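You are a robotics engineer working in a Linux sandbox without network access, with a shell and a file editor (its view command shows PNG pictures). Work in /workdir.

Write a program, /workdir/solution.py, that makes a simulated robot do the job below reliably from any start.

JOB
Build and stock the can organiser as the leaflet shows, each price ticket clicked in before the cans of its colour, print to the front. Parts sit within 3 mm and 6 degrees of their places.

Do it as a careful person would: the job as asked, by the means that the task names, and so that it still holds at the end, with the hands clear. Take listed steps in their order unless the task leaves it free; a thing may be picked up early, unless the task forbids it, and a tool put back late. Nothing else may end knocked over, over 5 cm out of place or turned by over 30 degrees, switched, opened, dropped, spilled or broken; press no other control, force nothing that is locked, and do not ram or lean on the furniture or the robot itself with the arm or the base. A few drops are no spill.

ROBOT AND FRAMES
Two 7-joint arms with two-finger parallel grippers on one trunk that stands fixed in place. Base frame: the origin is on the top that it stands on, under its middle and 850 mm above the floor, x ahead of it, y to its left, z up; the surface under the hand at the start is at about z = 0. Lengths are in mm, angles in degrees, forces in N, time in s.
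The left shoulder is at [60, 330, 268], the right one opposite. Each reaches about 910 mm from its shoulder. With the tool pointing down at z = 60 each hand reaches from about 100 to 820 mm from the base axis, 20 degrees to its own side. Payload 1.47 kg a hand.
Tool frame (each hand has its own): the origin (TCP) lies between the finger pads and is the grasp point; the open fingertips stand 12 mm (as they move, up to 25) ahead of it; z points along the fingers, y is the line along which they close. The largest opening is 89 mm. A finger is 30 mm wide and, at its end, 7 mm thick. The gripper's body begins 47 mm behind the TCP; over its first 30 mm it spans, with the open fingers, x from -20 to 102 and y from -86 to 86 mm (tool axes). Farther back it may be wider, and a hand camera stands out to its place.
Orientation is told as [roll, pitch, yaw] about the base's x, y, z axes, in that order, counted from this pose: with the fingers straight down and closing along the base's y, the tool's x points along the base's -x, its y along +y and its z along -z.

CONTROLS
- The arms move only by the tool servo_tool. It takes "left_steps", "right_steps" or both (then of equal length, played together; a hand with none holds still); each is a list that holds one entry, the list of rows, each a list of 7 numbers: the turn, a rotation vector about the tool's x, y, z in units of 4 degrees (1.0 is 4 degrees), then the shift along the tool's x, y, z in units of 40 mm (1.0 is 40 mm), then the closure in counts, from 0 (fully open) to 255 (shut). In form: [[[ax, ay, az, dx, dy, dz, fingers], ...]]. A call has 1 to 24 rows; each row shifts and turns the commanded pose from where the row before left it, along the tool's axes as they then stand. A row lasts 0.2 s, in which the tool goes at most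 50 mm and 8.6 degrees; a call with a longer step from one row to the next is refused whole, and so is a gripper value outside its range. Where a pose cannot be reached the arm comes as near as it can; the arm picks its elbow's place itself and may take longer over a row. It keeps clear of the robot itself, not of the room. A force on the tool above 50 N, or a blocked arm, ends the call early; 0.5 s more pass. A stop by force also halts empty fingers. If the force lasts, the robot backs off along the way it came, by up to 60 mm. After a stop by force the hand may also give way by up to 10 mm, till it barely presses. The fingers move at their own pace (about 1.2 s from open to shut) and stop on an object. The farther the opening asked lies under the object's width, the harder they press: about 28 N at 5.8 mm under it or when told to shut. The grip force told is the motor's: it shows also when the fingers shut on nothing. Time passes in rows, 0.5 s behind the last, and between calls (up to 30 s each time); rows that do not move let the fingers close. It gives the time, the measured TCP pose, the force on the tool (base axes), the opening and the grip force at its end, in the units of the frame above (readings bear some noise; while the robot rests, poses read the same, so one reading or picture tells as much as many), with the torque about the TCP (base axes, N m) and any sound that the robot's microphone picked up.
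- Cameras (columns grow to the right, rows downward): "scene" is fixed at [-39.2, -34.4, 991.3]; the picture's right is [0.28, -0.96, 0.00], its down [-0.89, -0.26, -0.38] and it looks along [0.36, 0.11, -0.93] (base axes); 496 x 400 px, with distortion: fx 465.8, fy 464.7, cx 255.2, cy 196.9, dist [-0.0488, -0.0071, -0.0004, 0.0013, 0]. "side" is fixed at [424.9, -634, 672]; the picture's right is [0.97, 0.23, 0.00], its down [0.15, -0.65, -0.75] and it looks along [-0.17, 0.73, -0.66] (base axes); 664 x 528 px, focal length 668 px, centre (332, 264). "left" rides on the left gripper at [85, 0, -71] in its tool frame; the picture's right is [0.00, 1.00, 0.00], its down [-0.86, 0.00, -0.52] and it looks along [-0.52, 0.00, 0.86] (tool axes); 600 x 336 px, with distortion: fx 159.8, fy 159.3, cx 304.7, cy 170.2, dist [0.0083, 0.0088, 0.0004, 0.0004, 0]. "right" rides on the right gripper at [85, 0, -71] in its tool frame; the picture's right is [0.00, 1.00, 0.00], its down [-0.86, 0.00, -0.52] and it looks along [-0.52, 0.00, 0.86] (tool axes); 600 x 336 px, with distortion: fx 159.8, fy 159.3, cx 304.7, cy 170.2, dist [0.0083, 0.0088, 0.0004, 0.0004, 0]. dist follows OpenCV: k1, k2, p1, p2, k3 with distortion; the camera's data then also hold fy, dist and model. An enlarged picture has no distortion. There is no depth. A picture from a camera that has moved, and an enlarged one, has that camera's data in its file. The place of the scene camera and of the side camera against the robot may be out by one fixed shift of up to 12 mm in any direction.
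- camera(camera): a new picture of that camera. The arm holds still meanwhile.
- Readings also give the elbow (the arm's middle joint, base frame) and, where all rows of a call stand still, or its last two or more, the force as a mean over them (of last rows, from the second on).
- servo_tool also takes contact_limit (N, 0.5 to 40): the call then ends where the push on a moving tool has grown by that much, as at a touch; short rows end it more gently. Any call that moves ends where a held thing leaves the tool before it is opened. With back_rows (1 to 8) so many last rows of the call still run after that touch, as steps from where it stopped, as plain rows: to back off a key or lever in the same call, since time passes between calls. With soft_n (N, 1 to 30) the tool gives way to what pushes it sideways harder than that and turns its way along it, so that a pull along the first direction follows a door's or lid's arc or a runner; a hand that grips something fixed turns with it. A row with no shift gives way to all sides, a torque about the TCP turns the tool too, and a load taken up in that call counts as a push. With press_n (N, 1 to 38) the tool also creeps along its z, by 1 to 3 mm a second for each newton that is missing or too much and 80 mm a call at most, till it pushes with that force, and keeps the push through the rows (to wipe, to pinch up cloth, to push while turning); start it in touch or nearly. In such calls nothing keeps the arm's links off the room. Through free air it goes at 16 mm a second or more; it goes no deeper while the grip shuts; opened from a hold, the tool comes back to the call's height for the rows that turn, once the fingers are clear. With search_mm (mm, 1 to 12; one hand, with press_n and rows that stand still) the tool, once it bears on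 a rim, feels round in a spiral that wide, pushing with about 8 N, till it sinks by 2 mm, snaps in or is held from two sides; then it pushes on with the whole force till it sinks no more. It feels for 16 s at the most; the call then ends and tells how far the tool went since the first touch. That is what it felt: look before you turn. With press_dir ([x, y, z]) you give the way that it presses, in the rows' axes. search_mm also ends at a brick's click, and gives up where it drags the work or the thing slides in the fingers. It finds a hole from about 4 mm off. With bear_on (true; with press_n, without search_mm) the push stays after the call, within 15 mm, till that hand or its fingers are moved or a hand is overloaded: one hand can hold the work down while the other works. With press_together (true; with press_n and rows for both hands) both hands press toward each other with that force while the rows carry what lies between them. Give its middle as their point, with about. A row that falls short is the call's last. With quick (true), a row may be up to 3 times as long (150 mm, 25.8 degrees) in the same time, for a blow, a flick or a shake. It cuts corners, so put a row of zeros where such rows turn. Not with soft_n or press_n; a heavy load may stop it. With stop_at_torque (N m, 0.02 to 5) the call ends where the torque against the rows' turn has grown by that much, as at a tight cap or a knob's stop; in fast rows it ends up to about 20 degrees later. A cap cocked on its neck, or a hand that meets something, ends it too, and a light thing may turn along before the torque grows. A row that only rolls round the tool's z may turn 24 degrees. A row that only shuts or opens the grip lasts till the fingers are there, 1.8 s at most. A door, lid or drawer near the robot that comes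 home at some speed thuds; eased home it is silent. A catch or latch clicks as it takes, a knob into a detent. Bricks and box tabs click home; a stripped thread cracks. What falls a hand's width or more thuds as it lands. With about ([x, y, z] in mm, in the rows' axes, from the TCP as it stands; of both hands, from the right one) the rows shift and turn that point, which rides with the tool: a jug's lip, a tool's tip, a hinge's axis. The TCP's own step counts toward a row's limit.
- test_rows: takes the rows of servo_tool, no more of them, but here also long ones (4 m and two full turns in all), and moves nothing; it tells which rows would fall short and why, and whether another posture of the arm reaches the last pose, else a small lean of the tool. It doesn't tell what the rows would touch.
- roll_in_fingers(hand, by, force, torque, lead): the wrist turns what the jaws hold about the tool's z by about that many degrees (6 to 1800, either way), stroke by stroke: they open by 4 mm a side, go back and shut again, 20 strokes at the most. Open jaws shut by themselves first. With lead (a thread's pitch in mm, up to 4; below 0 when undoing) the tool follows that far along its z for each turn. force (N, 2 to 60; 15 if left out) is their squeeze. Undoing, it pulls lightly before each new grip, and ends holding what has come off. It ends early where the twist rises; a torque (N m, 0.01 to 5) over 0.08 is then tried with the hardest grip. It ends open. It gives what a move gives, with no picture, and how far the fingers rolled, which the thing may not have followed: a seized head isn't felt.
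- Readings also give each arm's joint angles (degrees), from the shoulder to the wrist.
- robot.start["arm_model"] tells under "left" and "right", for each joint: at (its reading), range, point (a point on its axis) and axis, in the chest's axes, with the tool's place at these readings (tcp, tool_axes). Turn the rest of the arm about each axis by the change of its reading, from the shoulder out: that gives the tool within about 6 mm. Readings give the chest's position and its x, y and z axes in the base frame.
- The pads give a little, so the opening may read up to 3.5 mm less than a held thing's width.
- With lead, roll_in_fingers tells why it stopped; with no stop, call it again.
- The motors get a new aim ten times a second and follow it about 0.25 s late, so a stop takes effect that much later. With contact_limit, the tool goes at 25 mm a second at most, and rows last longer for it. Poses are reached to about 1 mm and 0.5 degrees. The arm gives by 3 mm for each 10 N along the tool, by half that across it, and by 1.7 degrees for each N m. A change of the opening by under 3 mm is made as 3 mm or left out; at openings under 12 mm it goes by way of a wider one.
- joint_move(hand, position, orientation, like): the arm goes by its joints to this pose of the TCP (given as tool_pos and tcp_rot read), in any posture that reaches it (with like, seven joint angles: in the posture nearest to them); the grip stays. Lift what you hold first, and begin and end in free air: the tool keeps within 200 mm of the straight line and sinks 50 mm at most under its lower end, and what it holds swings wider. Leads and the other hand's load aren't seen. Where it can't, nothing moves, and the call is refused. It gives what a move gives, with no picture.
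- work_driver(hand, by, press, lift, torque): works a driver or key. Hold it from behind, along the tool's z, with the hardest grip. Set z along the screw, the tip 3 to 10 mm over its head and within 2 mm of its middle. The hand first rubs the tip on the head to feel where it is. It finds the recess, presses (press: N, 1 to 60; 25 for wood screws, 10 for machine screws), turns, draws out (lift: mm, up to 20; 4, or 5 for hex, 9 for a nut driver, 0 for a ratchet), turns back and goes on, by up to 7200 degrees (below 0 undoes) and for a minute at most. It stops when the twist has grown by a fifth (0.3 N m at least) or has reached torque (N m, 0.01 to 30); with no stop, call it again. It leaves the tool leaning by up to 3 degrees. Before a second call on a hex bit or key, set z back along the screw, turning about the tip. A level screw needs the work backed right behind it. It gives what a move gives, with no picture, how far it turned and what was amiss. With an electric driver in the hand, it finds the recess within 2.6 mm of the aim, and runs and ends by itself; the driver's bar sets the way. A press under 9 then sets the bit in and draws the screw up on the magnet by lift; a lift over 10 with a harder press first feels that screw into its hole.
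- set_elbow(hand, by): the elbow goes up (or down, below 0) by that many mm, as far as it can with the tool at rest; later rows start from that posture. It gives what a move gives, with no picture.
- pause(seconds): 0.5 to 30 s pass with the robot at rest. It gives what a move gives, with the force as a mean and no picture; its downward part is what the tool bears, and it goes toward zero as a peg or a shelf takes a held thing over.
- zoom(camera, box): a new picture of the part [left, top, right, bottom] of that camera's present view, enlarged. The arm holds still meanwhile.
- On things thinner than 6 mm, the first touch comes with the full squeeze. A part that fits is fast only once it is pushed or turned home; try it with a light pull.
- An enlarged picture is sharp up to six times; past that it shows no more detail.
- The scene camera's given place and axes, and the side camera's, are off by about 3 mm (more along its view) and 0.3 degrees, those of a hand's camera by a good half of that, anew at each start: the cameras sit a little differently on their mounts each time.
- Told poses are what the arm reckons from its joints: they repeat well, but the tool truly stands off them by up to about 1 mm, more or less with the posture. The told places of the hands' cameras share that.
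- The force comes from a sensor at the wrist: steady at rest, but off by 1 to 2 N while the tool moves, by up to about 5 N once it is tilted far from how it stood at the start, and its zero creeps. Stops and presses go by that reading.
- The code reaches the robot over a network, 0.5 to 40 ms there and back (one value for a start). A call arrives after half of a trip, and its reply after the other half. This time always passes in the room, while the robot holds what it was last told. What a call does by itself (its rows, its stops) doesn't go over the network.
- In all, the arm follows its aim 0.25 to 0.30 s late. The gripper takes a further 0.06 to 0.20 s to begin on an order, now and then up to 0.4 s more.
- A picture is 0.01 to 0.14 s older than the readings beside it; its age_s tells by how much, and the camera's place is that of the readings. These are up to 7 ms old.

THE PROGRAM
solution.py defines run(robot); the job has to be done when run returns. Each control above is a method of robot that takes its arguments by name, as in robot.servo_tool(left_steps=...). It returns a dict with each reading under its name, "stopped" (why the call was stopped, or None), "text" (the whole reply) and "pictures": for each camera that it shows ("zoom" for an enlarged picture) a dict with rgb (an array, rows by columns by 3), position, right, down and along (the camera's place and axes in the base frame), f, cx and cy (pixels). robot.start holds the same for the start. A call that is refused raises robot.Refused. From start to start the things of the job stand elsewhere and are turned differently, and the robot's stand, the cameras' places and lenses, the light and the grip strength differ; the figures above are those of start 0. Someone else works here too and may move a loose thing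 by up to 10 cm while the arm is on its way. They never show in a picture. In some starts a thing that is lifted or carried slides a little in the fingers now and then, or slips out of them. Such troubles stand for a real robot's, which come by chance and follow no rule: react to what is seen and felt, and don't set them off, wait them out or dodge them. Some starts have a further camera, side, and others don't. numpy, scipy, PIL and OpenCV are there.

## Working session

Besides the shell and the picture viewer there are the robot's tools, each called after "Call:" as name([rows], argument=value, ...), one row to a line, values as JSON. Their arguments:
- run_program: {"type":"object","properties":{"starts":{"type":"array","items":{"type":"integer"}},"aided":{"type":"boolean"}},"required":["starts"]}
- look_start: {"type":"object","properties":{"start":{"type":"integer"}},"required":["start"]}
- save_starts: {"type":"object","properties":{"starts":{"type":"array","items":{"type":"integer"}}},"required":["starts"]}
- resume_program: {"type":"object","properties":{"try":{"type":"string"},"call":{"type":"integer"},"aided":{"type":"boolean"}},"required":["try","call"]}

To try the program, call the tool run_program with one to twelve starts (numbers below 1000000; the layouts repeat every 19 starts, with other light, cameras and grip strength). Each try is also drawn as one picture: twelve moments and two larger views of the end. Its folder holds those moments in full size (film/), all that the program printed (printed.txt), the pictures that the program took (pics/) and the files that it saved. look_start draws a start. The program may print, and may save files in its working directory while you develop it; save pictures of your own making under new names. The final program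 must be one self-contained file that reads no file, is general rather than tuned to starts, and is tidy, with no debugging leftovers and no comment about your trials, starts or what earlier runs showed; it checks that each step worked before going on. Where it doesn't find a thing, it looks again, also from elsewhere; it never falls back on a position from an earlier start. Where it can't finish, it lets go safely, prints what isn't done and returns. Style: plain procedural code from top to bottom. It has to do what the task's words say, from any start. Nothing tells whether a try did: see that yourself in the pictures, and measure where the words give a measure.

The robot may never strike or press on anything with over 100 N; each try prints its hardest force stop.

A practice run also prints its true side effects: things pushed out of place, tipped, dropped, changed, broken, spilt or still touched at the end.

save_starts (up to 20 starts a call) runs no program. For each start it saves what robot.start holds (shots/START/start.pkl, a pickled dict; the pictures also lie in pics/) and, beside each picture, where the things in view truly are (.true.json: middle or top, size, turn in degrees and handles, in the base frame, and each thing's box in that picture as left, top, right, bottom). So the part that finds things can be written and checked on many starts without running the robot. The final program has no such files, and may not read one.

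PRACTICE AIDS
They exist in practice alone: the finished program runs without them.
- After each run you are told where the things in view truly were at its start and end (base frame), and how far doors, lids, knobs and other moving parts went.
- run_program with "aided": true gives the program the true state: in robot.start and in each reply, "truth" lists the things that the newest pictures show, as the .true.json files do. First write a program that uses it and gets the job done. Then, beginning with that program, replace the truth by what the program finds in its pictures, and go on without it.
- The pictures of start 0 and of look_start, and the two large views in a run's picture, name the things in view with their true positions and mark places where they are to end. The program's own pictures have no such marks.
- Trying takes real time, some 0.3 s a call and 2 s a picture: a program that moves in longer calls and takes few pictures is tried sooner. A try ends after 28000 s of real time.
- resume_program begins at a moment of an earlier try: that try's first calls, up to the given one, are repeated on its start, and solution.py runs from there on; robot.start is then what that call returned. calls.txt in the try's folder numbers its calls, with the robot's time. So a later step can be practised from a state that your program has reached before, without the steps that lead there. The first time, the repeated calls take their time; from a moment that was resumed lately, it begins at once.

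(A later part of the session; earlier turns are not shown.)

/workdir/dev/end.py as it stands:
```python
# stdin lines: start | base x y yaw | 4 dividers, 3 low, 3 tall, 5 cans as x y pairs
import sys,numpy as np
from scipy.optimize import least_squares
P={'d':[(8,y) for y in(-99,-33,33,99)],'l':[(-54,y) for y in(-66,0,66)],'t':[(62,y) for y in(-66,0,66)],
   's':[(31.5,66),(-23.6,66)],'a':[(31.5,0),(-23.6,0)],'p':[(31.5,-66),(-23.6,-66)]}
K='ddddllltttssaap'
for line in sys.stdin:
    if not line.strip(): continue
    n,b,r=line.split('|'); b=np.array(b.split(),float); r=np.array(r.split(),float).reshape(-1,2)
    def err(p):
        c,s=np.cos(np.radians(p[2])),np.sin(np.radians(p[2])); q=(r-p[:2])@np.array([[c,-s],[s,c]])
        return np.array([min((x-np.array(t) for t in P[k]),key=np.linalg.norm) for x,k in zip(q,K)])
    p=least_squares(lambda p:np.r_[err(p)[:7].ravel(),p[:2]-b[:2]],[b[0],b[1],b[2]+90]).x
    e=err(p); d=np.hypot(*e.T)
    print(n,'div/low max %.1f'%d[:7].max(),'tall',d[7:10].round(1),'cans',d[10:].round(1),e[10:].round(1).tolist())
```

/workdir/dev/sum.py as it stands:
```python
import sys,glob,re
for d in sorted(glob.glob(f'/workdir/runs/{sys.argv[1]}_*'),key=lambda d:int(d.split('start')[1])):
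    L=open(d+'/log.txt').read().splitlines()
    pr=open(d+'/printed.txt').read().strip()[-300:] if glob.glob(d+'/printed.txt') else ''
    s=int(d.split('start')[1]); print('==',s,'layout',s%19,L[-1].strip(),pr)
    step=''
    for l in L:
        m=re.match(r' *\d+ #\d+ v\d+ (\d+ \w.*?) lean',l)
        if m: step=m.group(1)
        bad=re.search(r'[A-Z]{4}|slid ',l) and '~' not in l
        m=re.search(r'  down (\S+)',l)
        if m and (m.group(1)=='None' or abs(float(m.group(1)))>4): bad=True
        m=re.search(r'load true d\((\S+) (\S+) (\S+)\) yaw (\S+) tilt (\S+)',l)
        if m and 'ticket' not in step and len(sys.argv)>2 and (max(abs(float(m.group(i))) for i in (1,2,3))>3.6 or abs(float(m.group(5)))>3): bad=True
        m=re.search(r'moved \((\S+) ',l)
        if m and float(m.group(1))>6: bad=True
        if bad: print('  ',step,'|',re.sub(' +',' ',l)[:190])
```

Call:
run_program(starts=[209,210,211,212,213,218,221,222,223,225,226,227])

```text
start 209: the program ran to its end; ended at 367 s after 243 calls; force stops 0; side effects: none; picture: runs/031_start209/film.png
truly, at the start (base frame, mm): organiser base middle [287.0, 57.0, 9.0], turned -89.0 degrees; lane divider middle [355.0, 391.0, 39.0], turned 0.0 degrees; lane divider middle [355.0, 335.0, 39.0], turned 0.0 degrees; lane divider middle [355.0, 279.0, 39.0], turned 0.0 degrees; lane divider middle [355.0, 223.0, 39.0], turned 0.0 degrees; low stop middle [205.0, 379.0, 31.0], turned -90.0 degrees; low stop middle [205.0, 307.0, 31.0], turned -90.0 degrees; low stop middle [205.0, 235.0, 31.0], turned -90.0 degrees; tall stop middle [250.0, 379.0, 49.0], turned -90.0 degrees; tall stop middle [250.0, 307.0, 49.0], turned -90.0 degrees; tall stop middle [250.0, 235.0,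 49.0], turned -90.0 degrees; stout can middle [285.0, -274.0, 72.0], turned 4.0 degrees; stout can middle [375.0, -124.0, 72.0], turned -21.0 degrees; pale ale can middle [276.0, -130.0, 72.0], turned 29.0 degrees; pale ale can middle [380.0, -196.0, 72.0], turned 4.0 degrees; pilsner can middle [280.0, -202.0, 72.0], turned 54.0 degrees
truly, at the end (base frame, mm): organiser base middle [287.0, 57.0, 9.0], turned -89.0 degrees; lane divider middle [355.0, 391.0, 39.0], turned 0.0 degrees; lane divider middle [355.0, 335.0, 39.0], turned 0.0 degrees; lane divider middle [355.0, 279.0, 39.0], turned 0.0 degrees; lane divider middle [355.0, 223.0, 39.0], turned 0.0 degrees; low stop middle [25.0, 239.0, 2.0], turned -120.0 degrees; low stop middle [205.0, 307.0, 31.0], turned -90.0 degrees; low stop middle [205.0, 235.0, 31.0], turned -90.0 degrees; tall stop middle [349.0, 58.0, 51.0], turned -89.0 degrees; tall stop middle [349.0, -7.0, 51.0], turned -89.0 degrees; tall stop middle [348.0, 124.0, 51.0], turned -89.0 degrees; stout can middle [285.0, -274.0, 72.0], turned 4.0 degrees; stout can middle [375.0, -124.0, 72.0], turned -21.0 degrees; pale ale can middle [276.0, -130.0, 72.0], turned 29.0 degrees; pale ale can middle [380.0, -196.0, 72.0], turned 4.0 degrees; pilsner can middle [280.0, -202.0, 72.0], turned 54.0 degrees
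Stopped: a green low stop was not found again
Not in place: green low stop, green low stop, green low stop, white divider, white divider, white divider, white divider, orange can, blue can, black can, orange can, blue can, black can, blue ticket, orange ticket, black ticket

start 210: the program ran to its end; ended at 719 s after 498 calls; force stops 0; side effects: none; picture: runs/031_start210/film.png
truly, at the start (base frame, mm): organiser base middle [266.0, 48.0, 9.0], turned -94.0 degrees; lane divider middle [347.0, 390.0, 39.0], turned -3.0 degrees; lane divider middle [344.0, 334.0, 39.0], turned -3.0 degrees; lane divider middle [341.0, 278.0, 39.0], turned -3.0 degrees; lane divider middle [338.0, 222.0, 39.0], turned -3.0 degrees; low stop middle [197.0, 386.0, 31.0], turned -93.0 degrees; low stop middle [193.0, 314.0, 31.0], turned -93.0 degrees; low stop middle [189.0, 242.0, 31.0], turned -93.0 degrees; tall stop middle [242.0, 384.0, 49.0], turned -93.0 degrees; tall stop middle [238.0, 312.0, 49.0], turned -93.0 degrees; tall stop middle [234.0, 240.0, 49.0], turned -93.0 degrees; stout can middle [274.0, -273.0, 72.0], turned 0.0 degrees; stout can middle [382.0, -121.0, 72.0], turned -96.0 degrees; pale ale can middle [273.0, -129.0, 72.0], turned 25.0 degrees; pale ale can middle [373.0, -201.0, 72.0], turned 0.0 degrees; pilsner can middle [273.0, -201.0, 72.0], turned 50.0 degrees
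truly, at the end (base frame, mm): organiser base middle [266.0, 48.0, 9.0], turned -94.0 degrees; lane divider middle [267.0, -51.0, 41.0], turned 176.0 degrees; lane divider middle [272.0, 15.0, 41.0], turned 176.0 degrees; lane divider middle [276.0, 80.0, 41.0], turned 176.0 degrees; lane divider middle [281.0, 146.0, 41.0], turned -4.0 degrees; low stop middle [217.0, 118.0, 33.0], turned -94.0 degrees; low stop middle [208.0, -14.0, 33.0], turned 86.0 degrees; low stop middle [213.0, 52.0, 33.0], turned -94.0 degrees; tall stop middle [328.0, 44.0, 51.0], turned -94.0 degrees; tall stop middle [323.0, -22.0, 51.0], turned -94.0 degrees; tall stop middle [333.0, 110.0, 51.0], turned -94.0 degrees; stout can middle [302.0, 112.0, 74.0], turned -4.0 degrees; stout can middle [247.0, 116.0, 74.0], turned -4.0 degrees; pale ale can middle [243.0, 50.0, 74.0], turned -4.0 degrees; pale ale can middle [298.0, 46.0, 74.0], turned -4.0 degrees; pilsner can middle [238.0, -16.0, 74.0], turned -6.0 degrees
The organiser is built and stocked.

start 211: the program ran to its end; ended at 704 s after 488 calls; force stops 0; side effects: none; picture: runs/031_start211/film.png
truly, at the start (base frame, mm): organiser base middle [252.0, 72.0, 9.0], turned 175.0 degrees; lane divider middle [354.0, 394.0, 39.0], turned 3.0 degrees; lane divider middle [357.0, 338.0, 39.0], turned 3.0 degrees; lane divider middle [360.0, 282.0, 39.0], turned 3.0 degrees; lane divider middle [363.0, 226.0, 39.0], turned 3.0 degrees; low stop middle [205.0, 375.0, 31.0], turned -87.0 degrees; low stop middle [209.0, 303.0, 31.0], turned -87.0 degrees; low stop middle [212.0, 231.0, 31.0], turned -87.0 degrees; tall stop middle [250.0, 377.0, 49.0], turned -87.0 degrees; tall stop middle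 [253.0, 305.0, 49.0], turned -87.0 degrees; tall stop middle [257.0, 233.0, 49.0], turned -87.0 degrees; stout can middle [280.0, -279.0, 72.0], turned 0.0 degrees; stout can middle [380.0, -135.0, 72.0], turned -25.0 degrees; pale ale can middle [280.0, -135.0, 72.0], turned 25.0 degrees; pale ale can middle [380.0, -207.0, 72.0], turned 0.0 degrees; pilsner can middle [280.0, -207.0, 72.0], turned 50.0 degrees
truly, at the end (base frame, mm): organiser base middle [252.0, 72.0, 9.0], turned 175.0 degrees; lane divider middle [153.0, 72.0, 41.0], turned -95.0 degrees; lane divider middle [219.0, 67.0, 41.0], turned -95.0 degrees; lane divider middle [285.0, 62.0, 41.0], turned 85.0 degrees; lane divider middle [350.0, 57.0, 41.0], turned 85.0 degrees; low stop middle [191.0, 132.0, 33.0], turned -5.0 degrees; low stop middle [257.0, 126.0, 33.0], turned 175.0 degrees; low stop middle [323.0, 121.0, 33.0], turned 175.0 degrees; tall stop middle [247.0, 10.0, 51.0], turned -4.0 degrees; tall stop middle [181.0, 16.0, 51.0], turned -5.0 degrees; tall stop middle [313.0, 5.0, 51.0], turned 175.0 degrees; stout can middle [315.0, 35.0, 74.0], turned -94.0 degrees; stout can middle [319.0, 92.0, 74.0], turned -94.0 degrees; pale ale can middle [254.0, 97.0, 74.0], turned -95.0 degrees; pale ale can middle [249.0, 41.0, 74.0], turned -93.0 degrees; pilsner can middle [188.0, 102.0, 74.0], turned -93.0 degrees
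The organiser is built and stocked.

start 212: the program ran to its end; ended at 735 s after 526 calls; force stops 0; side effects: none; picture: runs/031_start212/film.png
truly, at the start (base frame, mm): organiser base middle [284.0, 253.0, 9.0], turned -88.0 degrees; lane divider middle [335.0, 597.0, 39.0], turned 4.0 degrees; lane divider middle [339.0, 541.0, 39.0], turned 4.0 degrees; lane divider middle [343.0, 485.0, 39.0], turned 4.0 degrees; lane divider middle [347.0, 429.0, 39.0], turned 4.0 degrees; low stop middle [187.0, 574.0, 31.0], turned -86.0 degrees; low stop middle [192.0, 502.0, 31.0], turned -86.0 degrees; low stop middle [197.0, 430.0, 31.0], turned -86.0 degrees; tall stop middle [232.0, 577.0, 49.0], turned -86.0 degrees; tall stop middle [237.0, 505.0, 49.0], turned -86.0 degrees; tall stop middle [242.0, 434.0, 49.0], turned -86.0 degrees; stout can middle [280.0, -79.0, 72.0], turned 0.0 degrees; stout can middle [380.0, 65.0, 72.0], turned -25.0 degrees; pale ale can middle [280.0, 65.0, 72.0], turned 25.0 degrees; pale ale can middle [380.0, -7.0, 72.0], turned 0.0 degrees; pilsner can middle [280.0, -7.0, 72.0], turned 50.0 degrees
truly, at the end (base frame, mm): organiser base middle [334.0, 252.0, 9.0], turned -88.0 degrees; lane divider middle [345.0, 154.0, 41.0], turned -178.0 degrees; lane divider middle [343.0, 220.0, 41.0], turned 2.0 degrees; lane divider middle [340.0, 286.0, 41.0], turned -178.0 degrees; lane divider middle [338.0, 351.0, 41.0], turned 2.0 degrees; low stop middle [282.0, 185.0, 33.0], turned -88.0 degrees; low stop middle [280.0, 250.0, 33.0], turned 92.0 degrees; low stop middle [278.0, 316.0, 33.0], turned 92.0 degrees; tall stop middle [396.0, 255.0, 51.0], turned -88.0 degrees; tall stop middle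 [399.0, 189.0, 51.0], turned -88.0 degrees; tall stop middle [394.0, 321.0, 51.0], turned -88.0 degrees; stout can middle [364.0, 319.0, 74.0], turned 2.0 degrees; stout can middle [309.0, 317.0, 74.0], turned 2.0 degrees; pale ale can middle [311.0, 252.0, 74.0], turned 2.0 degrees; pale ale can middle [367.0, 253.0, 74.0], turned 4.0 degrees; pilsner can middle [314.0, 186.0, 74.0], turned -1.0 degrees
The organiser is built and stocked.

start 213: the program ran to its end; ended at 670 s after 486 calls; force stops 0; side effects: none; picture: runs/031_start213/film.png
truly, at the start (base frame, mm): organiser base middle [259.0, 265.0, 9.0], turned -88.0 degrees; lane divider middle [355.0, 591.0, 39.0], turned 0.0 degrees; lane divider middle [355.0, 535.0, 39.0], turned 0.0 degrees; lane divider middle [355.0, 479.0, 39.0], turned 0.0 degrees; lane divider middle [355.0, 423.0, 39.0], turned 0.0 degrees; low stop middle [205.0, 579.0, 31.0], turned -90.0 degrees; low stop middle [205.0, 507.0, 31.0], turned -90.0 degrees; low stop middle [205.0, 435.0, 31.0], turned -90.0 degrees; tall stop middle [250.0, 579.0, 49.0], turned -90.0 degrees; tall stop middle [250.0, 507.0, 49.0], turned -90.0 degrees; tall stop middle [250.0, 435.0, 49.0], turned -90.0 degrees; stout can middle [280.0, -79.0, 72.0], turned 0.0 degrees; stout can middle [364.0, 76.0, 72.0], turned -8.0 degrees; pale ale can middle [280.0, 65.0, 72.0], turned 25.0 degrees; pale ale can middle [380.0, -7.0, 72.0], turned 0.0 degrees; pilsner can middle [280.0, -7.0, 72.0], turned 50.0 degrees
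truly, at the end (base frame, mm): organiser base middle [332.0, 263.0, 9.0], turned -89.0 degrees; lane divider middle [342.0, 164.0, 41.0], turned 1.0 degrees; lane divider middle [341.0, 230.0, 41.0], turned 1.0 degrees; lane divider middle [339.0, 296.0, 41.0], turned 1.0 degrees; lane divider middle [338.0, 362.0, 41.0], turned 1.0 degrees; low stop middle [279.0, 196.0, 33.0], turned -89.0 degrees; low stop middle [278.0, 262.0, 33.0], turned 91.0 degrees; low stop middle [276.0, 327.0, 33.0], turned -89.0 degrees; tall stop middle [394.0, 264.0, 51.0], turned -89.0 degrees; tall stop middle [395.0, 199.0, 51.0], turned -89.0 degrees; tall stop middle [392.0, 330.0, 51.0], turned -89.0 degrees; stout can middle [363.0, 330.0, 74.0], turned 2.0 degrees; stout can middle [307.0, 329.0, 74.0], turned -1.0 degrees; pale ale can middle [308.0, 262.0, 74.0], turned 5.0 degrees; pale ale can middle [364.0, 263.0, 74.0], turned 2.0 degrees; pilsner can middle [309.0, 197.0, 74.0], turned 1.0 degrees
The organiser is built and stocked.

start 218: the simulator could not run this start; take another

start 221: the program ran to its end; ended at 191 s after 144 calls; force stops 0; side effects: none; picture: runs/031_start221/film.png
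truly, at the start (base frame, mm): organiser base middle [322.0, 221.0, 9.0], turned 3.0 degrees; lane divider middle [349.0, 548.0, 39.0], turned 0.0 degrees; lane divider middle [349.0, 492.0, 39.0], turned 0.0 degrees; lane divider middle [349.0, 436.0, 39.0], turned 0.0 degrees; lane divider middle [349.0, 380.0, 39.0], turned 0.0 degrees; low stop middle [199.0, 536.0, 31.0], turned -90.0 degrees; low stop middle [199.0, 464.0, 31.0], turned -90.0 degrees; low stop middle [199.0, 392.0, 31.0], turned -90.0 degrees; tall stop middle [244.0, 536.0, 49.0], turned -90.0 degrees; tall stop middle [244.0, 464.0, 49.0], turned -90.0 degrees; tall stop middle [244.0, 392.0, 49.0], turned -90.0 degrees; stout can middle [280.0, -129.0, 72.0], turned 0.0 degrees; stout can middle [373.0, 30.0, 72.0], turned -72.0 degrees; pale ale can middle [280.0, 15.0, 72.0], turned 25.0 degrees; pale ale can middle [380.0, -57.0, 72.0], turned 0.0 degrees; pilsner can middle [280.0, -57.0, 72.0], turned 50.0 degrees
truly, at the end (base frame, mm): organiser base middle [303.0, 220.0, 9.0], turned 7.0 degrees; lane divider middle [350.0, 548.0, 39.0], turned 0.0 degrees; lane divider middle [349.0, 492.0, 39.0], turned 0.0 degrees; lane divider middle [349.0, 436.0, 39.0], turned 0.0 degrees; lane divider middle [349.0, 380.0, 39.0], turned 0.0 degrees; low stop middle [199.0, 536.0, 31.0], turned -90.0 degrees; low stop middle [199.0, 464.0, 31.0], turned -90.0 degrees; low stop middle [199.0, 392.0, 31.0], turned -90.0 degrees; tall stop middle [244.0, 594.0, 12.0], turned -110.0 degrees; tall stop middle [296.0, 282.0, 51.0], turned -174.0 degrees; tall stop middle [362.0, 290.0, 51.0], turned -173.0 degrees; stout can middle [280.0, -129.0, 72.0], turned 0.0 degrees; stout can middle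 [373.0, 30.0, 72.0], turned -72.0 degrees; pale ale can middle [280.0, 15.0, 72.0], turned 25.0 degrees; pale ale can middle [380.0, -57.0, 72.0], turned 0.0 degrees; pilsner can middle [280.0, -57.0, 72.0], turned 50.0 degrees
Stopped: no hand can bring a red tall stop to its place
Not in place: red tall stop, green low stop, green low stop, green low stop, white divider, white divider, white divider, white divider, orange can, blue can, black can, orange can, blue can, black can, blue ticket, orange ticket, black ticket

start 222: the program ran to its end; ended at 684 s after 489 calls; force stops 0; side effects: none; picture: runs/031_start222/film.png
truly, at the start (base frame, mm): organiser base middle [254.0, 233.0, 9.0], turned 8.0 degrees; lane divider middle [355.0, 591.0, 39.0], turned 0.0 degrees; lane divider middle [355.0, 535.0, 39.0], turned 0.0 degrees; lane divider middle [355.0, 479.0, 39.0], turned 0.0 degrees; lane divider middle [355.0, 423.0, 39.0], turned 0.0 degrees; low stop middle [205.0, 579.0, 31.0], turned -90.0 degrees; low stop middle [205.0, 507.0, 31.0], turned -90.0 degrees; low stop middle [205.0, 435.0, 31.0], turned -90.0 degrees; tall stop middle [250.0, 579.0, 49.0], turned -90.0 degrees; tall stop middle [250.0, 507.0, 49.0], turned -90.0 degrees; tall stop middle [250.0, 435.0, 49.0], turned -90.0 degrees; stout can middle [280.0, -79.0, 72.0], turned 0.0 degrees; stout can middle [380.0, 65.0, 72.0], turned -25.0 degrees; pale ale can middle [280.0, 65.0, 72.0], turned 25.0 degrees; pale ale can middle [380.0, -7.0, 72.0], turned 0.0 degrees; pilsner can middle [280.0, -7.0, 72.0], turned 50.0 degrees
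truly, at the end (base frame, mm): organiser base middle [254.0, 233.0, 9.0], turned 8.0 degrees; lane divider middle [351.0, 253.0, 41.0], turned -82.0 degrees; lane divider middle [286.0, 245.0, 41.0], turned -82.0 degrees; lane divider middle [220.0, 237.0, 41.0], turned 98.0 degrees; lane divider middle [154.0, 228.0, 41.0], turned 98.0 degrees; low stop middle [326.0, 188.0, 33.0], turned -172.0 degrees; low stop middle [261.0, 179.0, 33.0], turned -172.0 degrees; low stop middle [196.0, 170.0, 33.0], turned -172.0 degrees; tall stop middle [245.0, 294.0, 51.0], turned -172.0 degrees; tall stop middle [310.0, 303.0, 51.0], turned -172.0 degrees; tall stop middle [180.0, 285.0, 51.0], turned -172.0 degrees; stout can middle [183.0, 255.0, 74.0], turned -82.0 degrees; stout can middle [191.0, 200.0, 74.0], turned 96.0 degrees; pale ale can middle [256.0, 210.0, 74.0], turned 98.0 degrees; pale ale can middle [251.0, 264.0, 74.0], turned 99.0 degrees; pilsner can middle [323.0, 218.0, 74.0], turned 99.0 degrees
Not in place: red tall stop

start 223: the program ran to its end; ended at 648 s after 461 calls; force stops 0; side effects: none; picture: runs/031_start223/film.png
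truly, at the start (base frame, mm): organiser base middle [334.0, 101.0, 9.0], turned -91.0 degrees; lane divider middle [355.0, 441.0, 39.0], turned 0.0 degrees; lane divider middle [355.0, 385.0, 39.0], turned 0.0 degrees; lane divider middle [355.0, 329.0, 39.0], turned 0.0 degrees; lane divider middle [355.0, 273.0, 39.0], turned 0.0 degrees; low stop middle [205.0, 429.0, 31.0], turned -90.0 degrees; low stop middle [205.0, 357.0, 31.0], turned -90.0 degrees; low stop middle [205.0, 285.0, 31.0], turned -90.0 degrees; tall stop middle [250.0, 429.0, 49.0], turned -90.0 degrees; tall stop middle [250.0, 357.0, 49.0], turned -90.0 degrees; tall stop middle [250.0, 285.0, 49.0], turned -90.0 degrees; stout can middle [280.0, -229.0, 72.0], turned 0.0 degrees; stout can middle [397.0, -86.0, 72.0], turned -103.0 degrees; pale ale can middle [290.0, -68.0, 72.0], turned -82.0 degrees; pale ale can middle [380.0, -157.0, 72.0], turned 0.0 degrees; pilsner can middle [280.0, -157.0, 72.0], turned 50.0 degrees
truly, at the end (base frame, mm): organiser base middle [334.0, 102.0, 9.0], turned -91.0 degrees; lane divider middle [341.0, 2.0, 41.0], turned -1.0 degrees; lane divider middle [342.0, 68.0, 41.0], turned 179.0 degrees; lane divider middle [343.0, 134.0, 41.0], turned 179.0 degrees; lane divider middle [344.0, 201.0, 41.0], turned -1.0 degrees; low stop middle [279.0, 37.0, 33.0], turned 89.0 degrees; low stop middle [280.0, 103.0, 33.0], turned -91.0 degrees; low stop middle [281.0, 169.0, 33.0], turned -91.0 degrees; tall stop middle [396.0, 101.0, 51.0], turned -91.0 degrees; tall stop middle [396.0, 35.0, 51.0], turned -91.0 degrees; tall stop middle [397.0, 167.0, 51.0], turned -91.0 degrees; stout can middle [366.0, 166.0, 74.0], turned -2.0 degrees; stout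 can middle [312.0, 167.0, 74.0], turned 0.0 degrees; pale ale can middle [311.0, 101.0, 74.0], turned 0.0 degrees; pale ale can middle [366.0, 101.0, 74.0], turned -2.0 degrees; pilsner can middle [311.0, 35.0, 74.0], turned -179.0 degrees
The organiser is built and stocked.

start 225: the program ran to its end; ended at 695 s after 485 calls; force stops 0; side effects: none; picture: runs/031_start225/film.png
truly, at the start (base frame, mm): organiser base middle [265.0, 246.0, 9.0], turned -2.0 degrees; lane divider middle [355.0, 591.0, 39.0], turned 0.0 degrees; lane divider middle [355.0, 535.0, 39.0], turned 0.0 degrees; lane divider middle [355.0, 479.0, 39.0], turned 0.0 degrees; lane divider middle [355.0, 423.0, 39.0], turned 0.0 degrees; low stop middle [205.0, 579.0, 31.0], turned -90.0 degrees; low stop middle [205.0, 507.0, 31.0], turned -90.0 degrees; low stop middle [205.0, 435.0, 31.0], turned -90.0 degrees; tall stop middle [250.0, 579.0, 49.0], turned -90.0 degrees; tall stop middle [250.0, 507.0, 49.0], turned -90.0 degrees; tall stop middle [250.0, 435.0, 49.0], turned -90.0 degrees; stout can middle [280.0, -79.0, 72.0], turned 0.0 degrees; stout can middle [380.0, 65.0, 72.0], turned -25.0 degrees; pale ale can middle [280.0, 65.0, 72.0], turned 25.0 degrees; pale ale can middle [380.0, -7.0, 72.0], turned 0.0 degrees; pilsner can middle [280.0, -7.0, 72.0], turned 50.0 degrees
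truly, at the end (base frame, mm): organiser base middle [265.0, 246.0, 9.0], turned -2.0 degrees; lane divider middle [364.0, 251.0, 41.0], turned -92.0 degrees; lane divider middle [298.0, 253.0, 41.0], turned -91.0 degrees; lane divider middle [232.0, 255.0, 41.0], turned 88.0 degrees; lane divider middle [166.0, 257.0, 41.0], turned 89.0 degrees; low stop middle [330.0, 190.0, 33.0], turned 178.0 degrees; low stop middle [264.0, 192.0, 33.0], turned 178.0 degrees; low stop middle [197.0, 193.0, 33.0], turned 178.0 degrees; tall stop middle [267.0, 308.0, 51.0], turned 178.0 degrees; tall stop middle [333.0, 306.0, 51.0], turned 178.0 degrees; tall stop middle [201.0, 310.0, 51.0], turned 178.0 degrees; stout can middle [200.0, 279.0, 74.0], turned 88.0 degrees; stout can middle [199.0, 225.0, 74.0], turned 86.0 degrees; pale ale can middle [265.0, 222.0, 74.0], turned 90.0 degrees; pale ale can middle [267.0, 277.0, 74.0], turned 89.0 degrees; pilsner can middle [331.0, 220.0, 74.0], turned 88.0 degrees
The organiser is built and stocked.

start 226: the program ran to its end; ended at 724 s after 514 calls; force stops 0; side effects: none; picture: runs/031_start226/film.png
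truly, at the start (base frame, mm): organiser base middle [286.0, 256.0, 9.0], turned -90.0 degrees; lane divider middle [355.0, 591.0, 39.0], turned 0.0 degrees; lane divider middle [355.0, 535.0, 39.0], turned 0.0 degrees; lane divider middle [355.0, 479.0, 39.0], turned 0.0 degrees; lane divider middle [355.0, 423.0, 39.0], turned 0.0 degrees; low stop middle [205.0, 579.0, 31.0], turned -90.0 degrees; low stop middle [205.0, 507.0, 31.0], turned -90.0 degrees; low stop middle [205.0, 435.0, 31.0], turned -90.0 degrees; tall stop middle [250.0, 579.0, 49.0], turned -90.0 degrees; tall stop middle [250.0, 507.0, 49.0], turned -90.0 degrees; tall stop middle [250.0, 435.0, 49.0], turned -90.0 degrees; stout can middle [273.0, -70.0, 72.0], turned -4.0 degrees; stout can middle [383.0, 67.0, 72.0], turned -29.0 degrees; pale ale can middle [283.0, 74.0, 72.0], turned 21.0 degrees; pale ale can middle [378.0, -5.0, 72.0], turned -4.0 degrees; pilsner can middle [278.0, 2.0, 72.0], turned 46.0 degrees
truly, at the end (base frame, mm): organiser base middle [331.0, 256.0, 9.0], turned -90.0 degrees; lane divider middle [338.0, 157.0, 41.0], turned 180.0 degrees; lane divider middle [338.0, 223.0, 41.0], turned 0.0 degrees; lane divider middle [338.0, 289.0, 41.0], turned 0.0 degrees; lane divider middle [339.0, 355.0, 41.0], turned 0.0 degrees; low stop middle [277.0, 190.0, 33.0], turned -90.0 degrees; low stop middle [277.0, 256.0, 33.0], turned 90.0 degrees; low stop middle [277.0, 322.0, 33.0], turned 90.0 degrees; tall stop middle [393.0, 256.0, 51.0], turned -90.0 degrees; tall stop middle [392.0, 190.0, 51.0], turned -90.0 degrees; tall stop middle [393.0, 321.0, 51.0], turned -90.0 degrees; stout can middle [363.0, 321.0, 74.0], turned 0.0 degrees; stout can middle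 [308.0, 322.0, 74.0], turned 0.0 degrees; pale ale can middle [307.0, 256.0, 74.0], turned -2.0 degrees; pale ale can middle [363.0, 255.0, 74.0], turned 0.0 degrees; pilsner can middle [307.0, 190.0, 74.0], turned 0.0 degrees
The organiser is built and stocked.

start 227: the program ran to its end; ended at 773 s after 528 calls; force stops 0; side effects: none; picture: runs/031_start227/film.png
truly, at the start (base frame, mm): organiser base middle [233.0, 45.0, 9.0], turned 167.0 degrees; lane divider middle [363.0, 394.0, 39.0], turned -5.0 degrees; lane divider middle [358.0, 339.0, 39.0], turned -5.0 degrees; lane divider middle [353.0, 283.0, 39.0], turned -5.0 degrees; lane divider middle [348.0, 227.0, 39.0], turned -5.0 degrees; low stop middle [213.0, 396.0, 31.0], turned -95.0 degrees; low stop middle [206.0, 324.0, 31.0], turned -95.0 degrees; low stop middle [200.0, 252.0, 31.0], turned -95.0 degrees; tall stop middle [258.0, 392.0, 49.0], turned -95.0 degrees; tall stop middle [251.0, 320.0, 49.0], turned -95.0 degrees; tall stop middle [245.0, 248.0, 49.0], turned -95.0 degrees; stout can middle [278.0, -274.0, 72.0], turned -2.0 degrees; stout can middle [383.0, -134.0, 72.0], turned -27.0 degrees; pale ale can middle [283.0, -130.0, 72.0], turned 23.0 degrees; pale ale can middle [381.0, -205.0, 72.0], turned -2.0 degrees; pilsner can middle [281.0, -202.0, 72.0], turned 48.0 degrees
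truly, at the end (base frame, mm): organiser base middle [233.0, 45.0, 9.0], turned 167.0 degrees; lane divider middle [135.0, 59.0, 41.0], turned -103.0 degrees; lane divider middle [199.0, 44.0, 41.0], turned -103.0 degrees; lane divider middle [263.0, 30.0, 41.0], turned -103.0 degrees; lane divider middle [328.0, 15.0, 41.0], turned -103.0 degrees; low stop middle [180.0, 113.0, 33.0], turned -13.0 degrees; low stop middle [246.0, 98.0, 33.0], turned -13.0 degrees; low stop middle [310.0, 83.0, 33.0], turned 167.0 degrees; tall stop middle [219.0, -16.0, 51.0], turned -13.0 degrees; tall stop middle [154.0, 0.0, 51.0], turned -13.0 degrees; tall stop middle [284.0, -30.0, 51.0], turned 167.0 degrees; stout can middle [291.0, -1.0, 74.0], turned -101.0 degrees; stout can middle [304.0, 52.0, 74.0], turned -103.0 degrees; pale ale can middle [239.0, 68.0, 74.0], turned -101.0 degrees; pale ale can middle [226.0, 13.0, 74.0], turned -103.0 degrees; pilsner can middle [174.0, 82.0, 74.0], turned -104.0 degrees
The organiser is built and stocked.
```

```bash
cd /workdir; python3 dev/sum.py 031 | grep -v "^  *File\|^    " | cut -c1-190; python3 dev/end.py <<'EOF'
210|266 48 -94|267 -51 272 15 276 80 281 146 217 118 208 -14 213 52 328 44 323 -22 333 110 302 112 247 116 243 50 298 46 238 -16
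211|252 72 175|153 72 219 67 285 62 350 57 191 132 257 126 323 121 247 10 181 16 313 5 315 35 319 92 254 97 249 41 188 102
212|334 252 -88|345 154 343 220 340 286 338 351 282 185 280 250 278 316 396 255 399 189 394 321 364 319 309 317 311 252 367 253 314 186
213|332 263 -89|342 164 341 230 339 296 338 362 279 196 278 262 276 327 394 264 395 199 392 330 363 330 307 329 308 262 364 263 309 197
222|254 233 8|351 253 286 245 220 237 154 228 326 188 261 179 196 170 245 294 310 303 180 285 183 255 191 200 256 210 251 264 323 218
223|334 102 -91|341 2 342 68 343 134 344 201 279 37 280 103 281 169 396 101 396 35 397 167 366 166 312 167 311 101 366 101 311 35
225|265 246 -2|364 251 298 253 232 255 166 257 330 190 264 192 197 193 267 308 333 306 201 310 200 279 199 225 265 222 267 277 331 220
226|331 256 -90|338 157 338 223 338 289 339 355 277 190 277 256 277 322 393 256 392 190 393 321 363 321 308 322 307 256 363 255 307 190
227|233 45 167|135 59 199 44 263 30 328 15 180 113 246 98 310 83 219 -16 154 0 284 -30 291 -1 304 52 239 68 226 13 174 82
EOF
```

```text
== 209 layout 0 367 #243 v61 end 660.2 Stopped: a green low stop was not found again
Not in place: green low stop, green low stop, green low stop, white divider, white divider, white divider, white divider, orange can, blue can, black can, orange can, blue can, black can, bl
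   0 tall stop red right |  96 #85 v25 down 4.8 0 (0.60 -0.10 0.70) ()
   3 low stop green right |  169 #140 v33 STOP joint_move stopped (right hand): the held thing left the tool; the commanded pose is now the measured one
   3 low stop green right |  169 #140 v33 HEARD thud
   3 low stop green right |  169 #140 v33 SLIPPED OUT (thud)
   3 low stop green right |  169 #140 v33 LOST low stop green <205.0 379.0 16.0|-89.8> (244.8 88.1 135.8) (thud)
   3 low stop green right |  354 #242 v61 TROUBLE Traceback (most recent call last):
   3 low stop green right |  build(cell, sum(kind in PLATES for kind, *_ in LEAFLET))
== 210 layout 1 719 #498 v86 end 1377.4 The organiser is built and stocked.
== 211 layout 2 704 #488 v85 end 1361.8 The organiser is built and stocked.
== 212 layout 3 735 #526 v91 end 1429.0 The organiser is built and stocked.
   3 low stop green left |  154 #120 v27 STOP servo_tool stopped in row 5 (left hand): the held thing left the tool; the commanded pose is now the measured one
   3 low stop green left |  154 #120 v27 SLIPPED OUT ()
   5 low stop green left |  226 #172 v35 down 7.7 0 (0.10 -0.30 -0.30) ()
   9 divider white left |  358 #265 v49 slid (51.0 -1.1 0.00) (-8.9 0.20 4.7)
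   9 divider white left |  364 #272 v51 RIGHTING 0
   9 divider white left |  392 #290 v55 RIGHTING 2
   11 can blue left |  474 #343 v62 RIGHTING 11
   18 ticket black left |  707 #508 v88 RIGHTING 1
== 213 layout 4 670 #486 v88 end 1277.6 The organiser is built and stocked.
   4 low stop green left |  217 #166 v37 slid (74.0 -1.9 -0.20) (-8.2 -0.60 3.7)
   4 low stop green left |  224 #173 v39 RIGHTING 0
   10 can orange left |  388 #293 v59 STOP servo_tool stopped in row 5 (left hand): the held thing left the tool; the commanded pose is now the measured one
   10 can orange left |  388 #293 v59 SLIPPED OUT ()
   13 can orange left |  509 #373 v70 down 6.8 (1.0 -1.1 -2.3) ()
== 221 layout 12 191 #144 v36 end 353.8 Stopped: no hand can bring a red tall stop to its place
Not in place: red tall stop, green low stop, green low stop, green low stop, white divider, white divider, white divider, white divider, orange can, blue can, black can, orange can, blue can
   0 tall stop red left |  89 #71 v21 STOP servo_tool stopped in row 5 (left hand): the held thing left the tool; the commanded pose is now the measured one
   0 tall stop red left |  89 #71 v21 SLIPPED OUT ()
   0 tall stop red left |  92 #75 v22 LOST tall stop red <244.4 536.2 15.6|-89.8> None ()
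   1 tall stop red left |  178 #134 v34 slid (-25.1 -0.80 4.5) (11.2 1.8 1.3)
   1 tall stop red left |  185 #142 v36 TROUBLE Traceback (most recent call last):
   1 tall stop red left |  build(cell, sum(kind in PLATES for kind, *_ in LEAFLET))
== 222 layout 13 684 #489 v86 end 1323.9 Not in place: red tall stop
   7 divider white left |  260 #206 v43 STOP servo_tool stopped in row 5 (left hand): the held thing left the tool; the commanded pose is now the measured one
   7 divider white left |  260 #206 v43 SLIPPED OUT ()
   10 can orange left |  379 #291 v57 RIGHTING 10
== 223 layout 14 648 #461 v83 end 1194.3 The organiser is built and stocked.
== 225 layout 16 695 #485 v85 end 1322.2 The organiser is built and stocked.
   9 divider white left |  327 #256 v51 down 10.0 0 (0.20 2.4 1.7) ()
== 226 layout 17 724 #514 v94 end 1384.4 The organiser is built and stocked.
   1 tall stop red left |  132 #109 v30 RIGHTING 1
   9 divider white left |  372 #277 v56 slid (47.0 -0.10 0.00) (-13.8 -0.20 9.2)
   9 divider white left |  379 #284 v58 RIGHTING 0
   9 divider white left |  408 #304 v62 RIGHTING 2
== 227 layout 18 773 #528 v90 end 1489.1 The organiser is built and stocked.
   13 can orange left |  515 #366 v68 RIGHTING 13
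   15 can black left |  598 #422 v76 RIGHTING 15
210 div/low max 0.7 tall [0.2 0.4 0.5] cans [0.4 0.5 0.4 0.4 0.1] [[-0.3, 0.2], [-0.3, 0.4], [0.3, 0.3], [0.4, 0.1], [-0.0, 0.1]]
211 div/low max 0.7 tall [0.8 0.8 0.5] cans [1.1 1.7 1.1 1.  1. ] [[0.8, -0.7], [-1.2, -1.2], [-1.0, -0.4], [0.1, -1.0], [-0.8, -0.6]]
212 div/low max 0.7 tall [0.6 1.1 0.8] cans [1.2 1.3 1.  1.8 1.6] [[1.1, -0.4], [1.2, -0.5], [0.9, 0.5], [1.8, -0.5], [1.5, 0.4]]
213 div/low max 0.8 tall [0.2 0.8 0.5] cans [1.2 0.7 0.4 0.8 1. ] [[1.1, 0.5], [0.2, 0.7], [-0.3, -0.3], [0.6, -0.6], [-0.7, 0.7]]
222 div/low max 0.9 tall [0.9 1.4 0.8] cans [1.4 0.9 1.2 1.2 0.6] [[-0.3, 1.4], [-0.7, 0.6], [0.8, 0.9], [-0.1, -1.2], [0.1, -0.6]]
223 div/low max 0.8 tall [0.4 1.  0.5] cans [1.5 1.1 1.2 0.3 1.9] [[-0.9, -1.2], [0.2, -1.1], [0.4, -1.1], [0.3, -0.2], [1.5, -1.1]]
225 div/low max 0.8 tall [0.4 0.4 0.5] cans [0.2 1.2 0.8 1.3 0.9] [[-0.1, -0.2], [1.0, -0.6], [-0.3, -0.7], [-0.3, -1.2], [-0.5, -0.7]]
226 div/low max 0.7 tall [0.4 0.5 0.8] cans [1.1 0.8 0.  1.2 0.2] [[0.7, -0.9], [0.8, -0.0], [-0.0, -0.0], [0.9, -0.9], [0.2, -0.0]]
227 div/low max 1.0 tall [0.7 1.2 0.4] cans [0.8 1.8 0.6 1.3 0.8] [[0.5, 0.7], [1.0, 1.5], [-0.1, 0.6], [1.3, 0.2], [0.7, 0.1]]
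```

```bash
cd /workdir && awk '/3 low stop/ && !f {f=1} f' runs/031_start209/log.txt | cut -c1-200 | grep -v "^  *File\|^    " | head -24; echo; awk '/2 tall stop|slide/ && !f {f=1} f' runs/031_start221/log.txt | cut -c1-200 | grep -v "^  *File\|^    " | head -40; echo; tail -12 runs/031_start222/log.txt | cut -c1-200
```

```text
 152 #129 v32 3 low stop green right lean 15 cost 16.6 None
 157 #134 v33 ~  carrier (0.58 0.00) 1.0
 157 #134 v33   seen <205.0 379.0 16.0|-89.8> 1.0 (0.15 0.29) 0.28 
 162 #136 v33 ~  reached -0.26 (0.60 -0.10 0.10)
 163 #137 v33 ~  grip 4.1 (0.80 -0.10 0.00)
 163 #137 v33 ~  grip 4.1 (0.80 -0.10 0.00)
 169 #140 v33 STOP joint_move stopped (right hand): the held thing left the tool; the commanded pose is now the measured one
 169 #140 v33 HEARD thud
 169 #140 v33 SLIPPED OUT (thud)
 169 #140 v33 LOST low stop green <205.0 379.0 16.0|-89.8> (244.8 88.1 135.8) (thud)
 193 #157 v37 spotted low stop green <343.1 106.3 23.3|91.9> 0.28 tilt 5.7  (0.27 0.23 0.19 0.16 0.14 0.13 0.05 0.04 0.00 0.00 0.00 0.00 0.00 0.49 0.28 0.18 0.17 0.00)
 216 #169 v41 spotted low stop green <204.8 222.6 15.7|90.9> 0.38 tilt 0.99  (0.24 0.20 0.19 0.18 0.14 0.06 0.05 0.04 0.03 0.00 0.00 0.00 0.00 0.38 0.23 0.30 0.24 0.00)
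 240 #182 v45 spotted low stop green <204.8 255.2 16.9|86.8> 0.43 tilt 5.2  (0.41 0.39 0.38 0.28 0.19 0.17 0.13 0.11 0.10 0.09 0.09 0.09 0.07 0.00 0.00 0.41 0.34 0.43 0.34 0.00)
 265 #194 v49 spotted low stop green <205.9 273.3 20.4|94.3> 0.34 tilt 14.9  (0.17 0.16 0.16 0.14 0.14 0.14 0.13 0.13 0.07 0.06 0.00 0.00 0.00 0.27 0.34 0.14 0.12 0.00)
 298 #211 v53 spotted low stop green <354.8 14.6 21.0|91.6> 0.22 tilt 4.9  (0.15 0.14 0.11 0.11 0.10 0.10 0.07 0.00 0.00 0.00 0.00 0.00 0.00 0.00 0.18 0.14 0.21 0.22 0.00)
 329 #228 v57 spotted low stop green <24.9 214.5 18.7|26.8> 0.30 tilt 55.9  (0.30 0.28 0.26 0.24 0.22 0.19 0.18 0.17 0.17 0.15 0.15 0.10 0.09 0.05 0.00 0.29 0.28 0.28 0.26 0.00)
 354 #242 v61 spotted low stop green <513.0 34.0 3.7|77.9> 0.33 tilt 1.9  (0.28 0.25 0.24 0.24 0.24 0.20 0.18 0.17 0.08 0.06 0.06 0.05 0.05 0.05 0.00 0.33 0.19 0.24 0.23 0.00)
 354 #242 v61 TROUBLE Traceback (most recent call last):
RuntimeError: a green low stop was not found again

 367 #243 v61 end 660.2

 160 #126 v33    slide 0 inf
 160 #126 v33    slide 25 inf
 160 #126 v33    slide -25 17.7
 169 #130 v34   seen <319.6 282.8 18.0|-176.4> 0.98 (0.61 0.25) 0.04 
 172 #132 v34 ~  reached -0.00 (0.20 0.20 0.00)
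 174 #133 v34 ~  grip 3.9 (0.40 1.2 -0.10)
 174 #133 v34 ~  grip 3.9 (0.40 1.2 -0.10)
 178 #134 v34   slid (-25.1 -0.80 4.5) (11.2 1.8 1.3)
 180 #136 v34 ~  let go (3.7 -2.8 -4.3)
 184 #140 v35 ~  base <304.3 219.7 18.0|96.9> moved (5.5 3.6) 0.85
 185 #142 v36   seen <297.1 281.7 18.1|-173.6> 0.84 (0.40 0.86) 0.37 
 185 #142 v36   check <0.4 0.4 0.1|179.4> 0.43 -0.07
 185 #142 v36 TROUBLE Traceback (most recent call last):
RuntimeError: no hand can bring a red tall stop to its place

 191 #144 v36 end 353.8

 644 #464 v82   load 
 648 #466 v82   down 1.6 0 (0.40 0.60 0.90) ()
 650 #467 v82    pressed {'press_n': 14} (199.8 139.5 61.1) (-1.9 -6.8 15.2) (snap)
 651 #468 v82 ~  let go (-1.7 -6.5 13.5)
 655 #472 v83   seen <199.2 143.4 18.0|7.5> 0.73 (1.0 1.8) 1.8 
 655 #472 v83   check <-0.0 -1.0 0.0|-0.1> 1.5 -2.0
 666 #481 v84 inspect 0.70 (0.13 0.48 -0.12 0.22 1.2 0.86 1.3 0.51 1.3)
 673 #484 v85 inspect 0.65 (0.15 False -0.14 0.10 1.6 0.82 1.6 0.51 0.89)
 678 #485 v85 suspect 13
 679 #487 v86   seen <255.1 210.1 18.0|98.0> 0.54 (0.85 0.98) 0.00 
 679 #487 v86   check <1.0 1.0 0.0|0.3> 1.4 0.97
 684 #489 v86 end 1323.9
```

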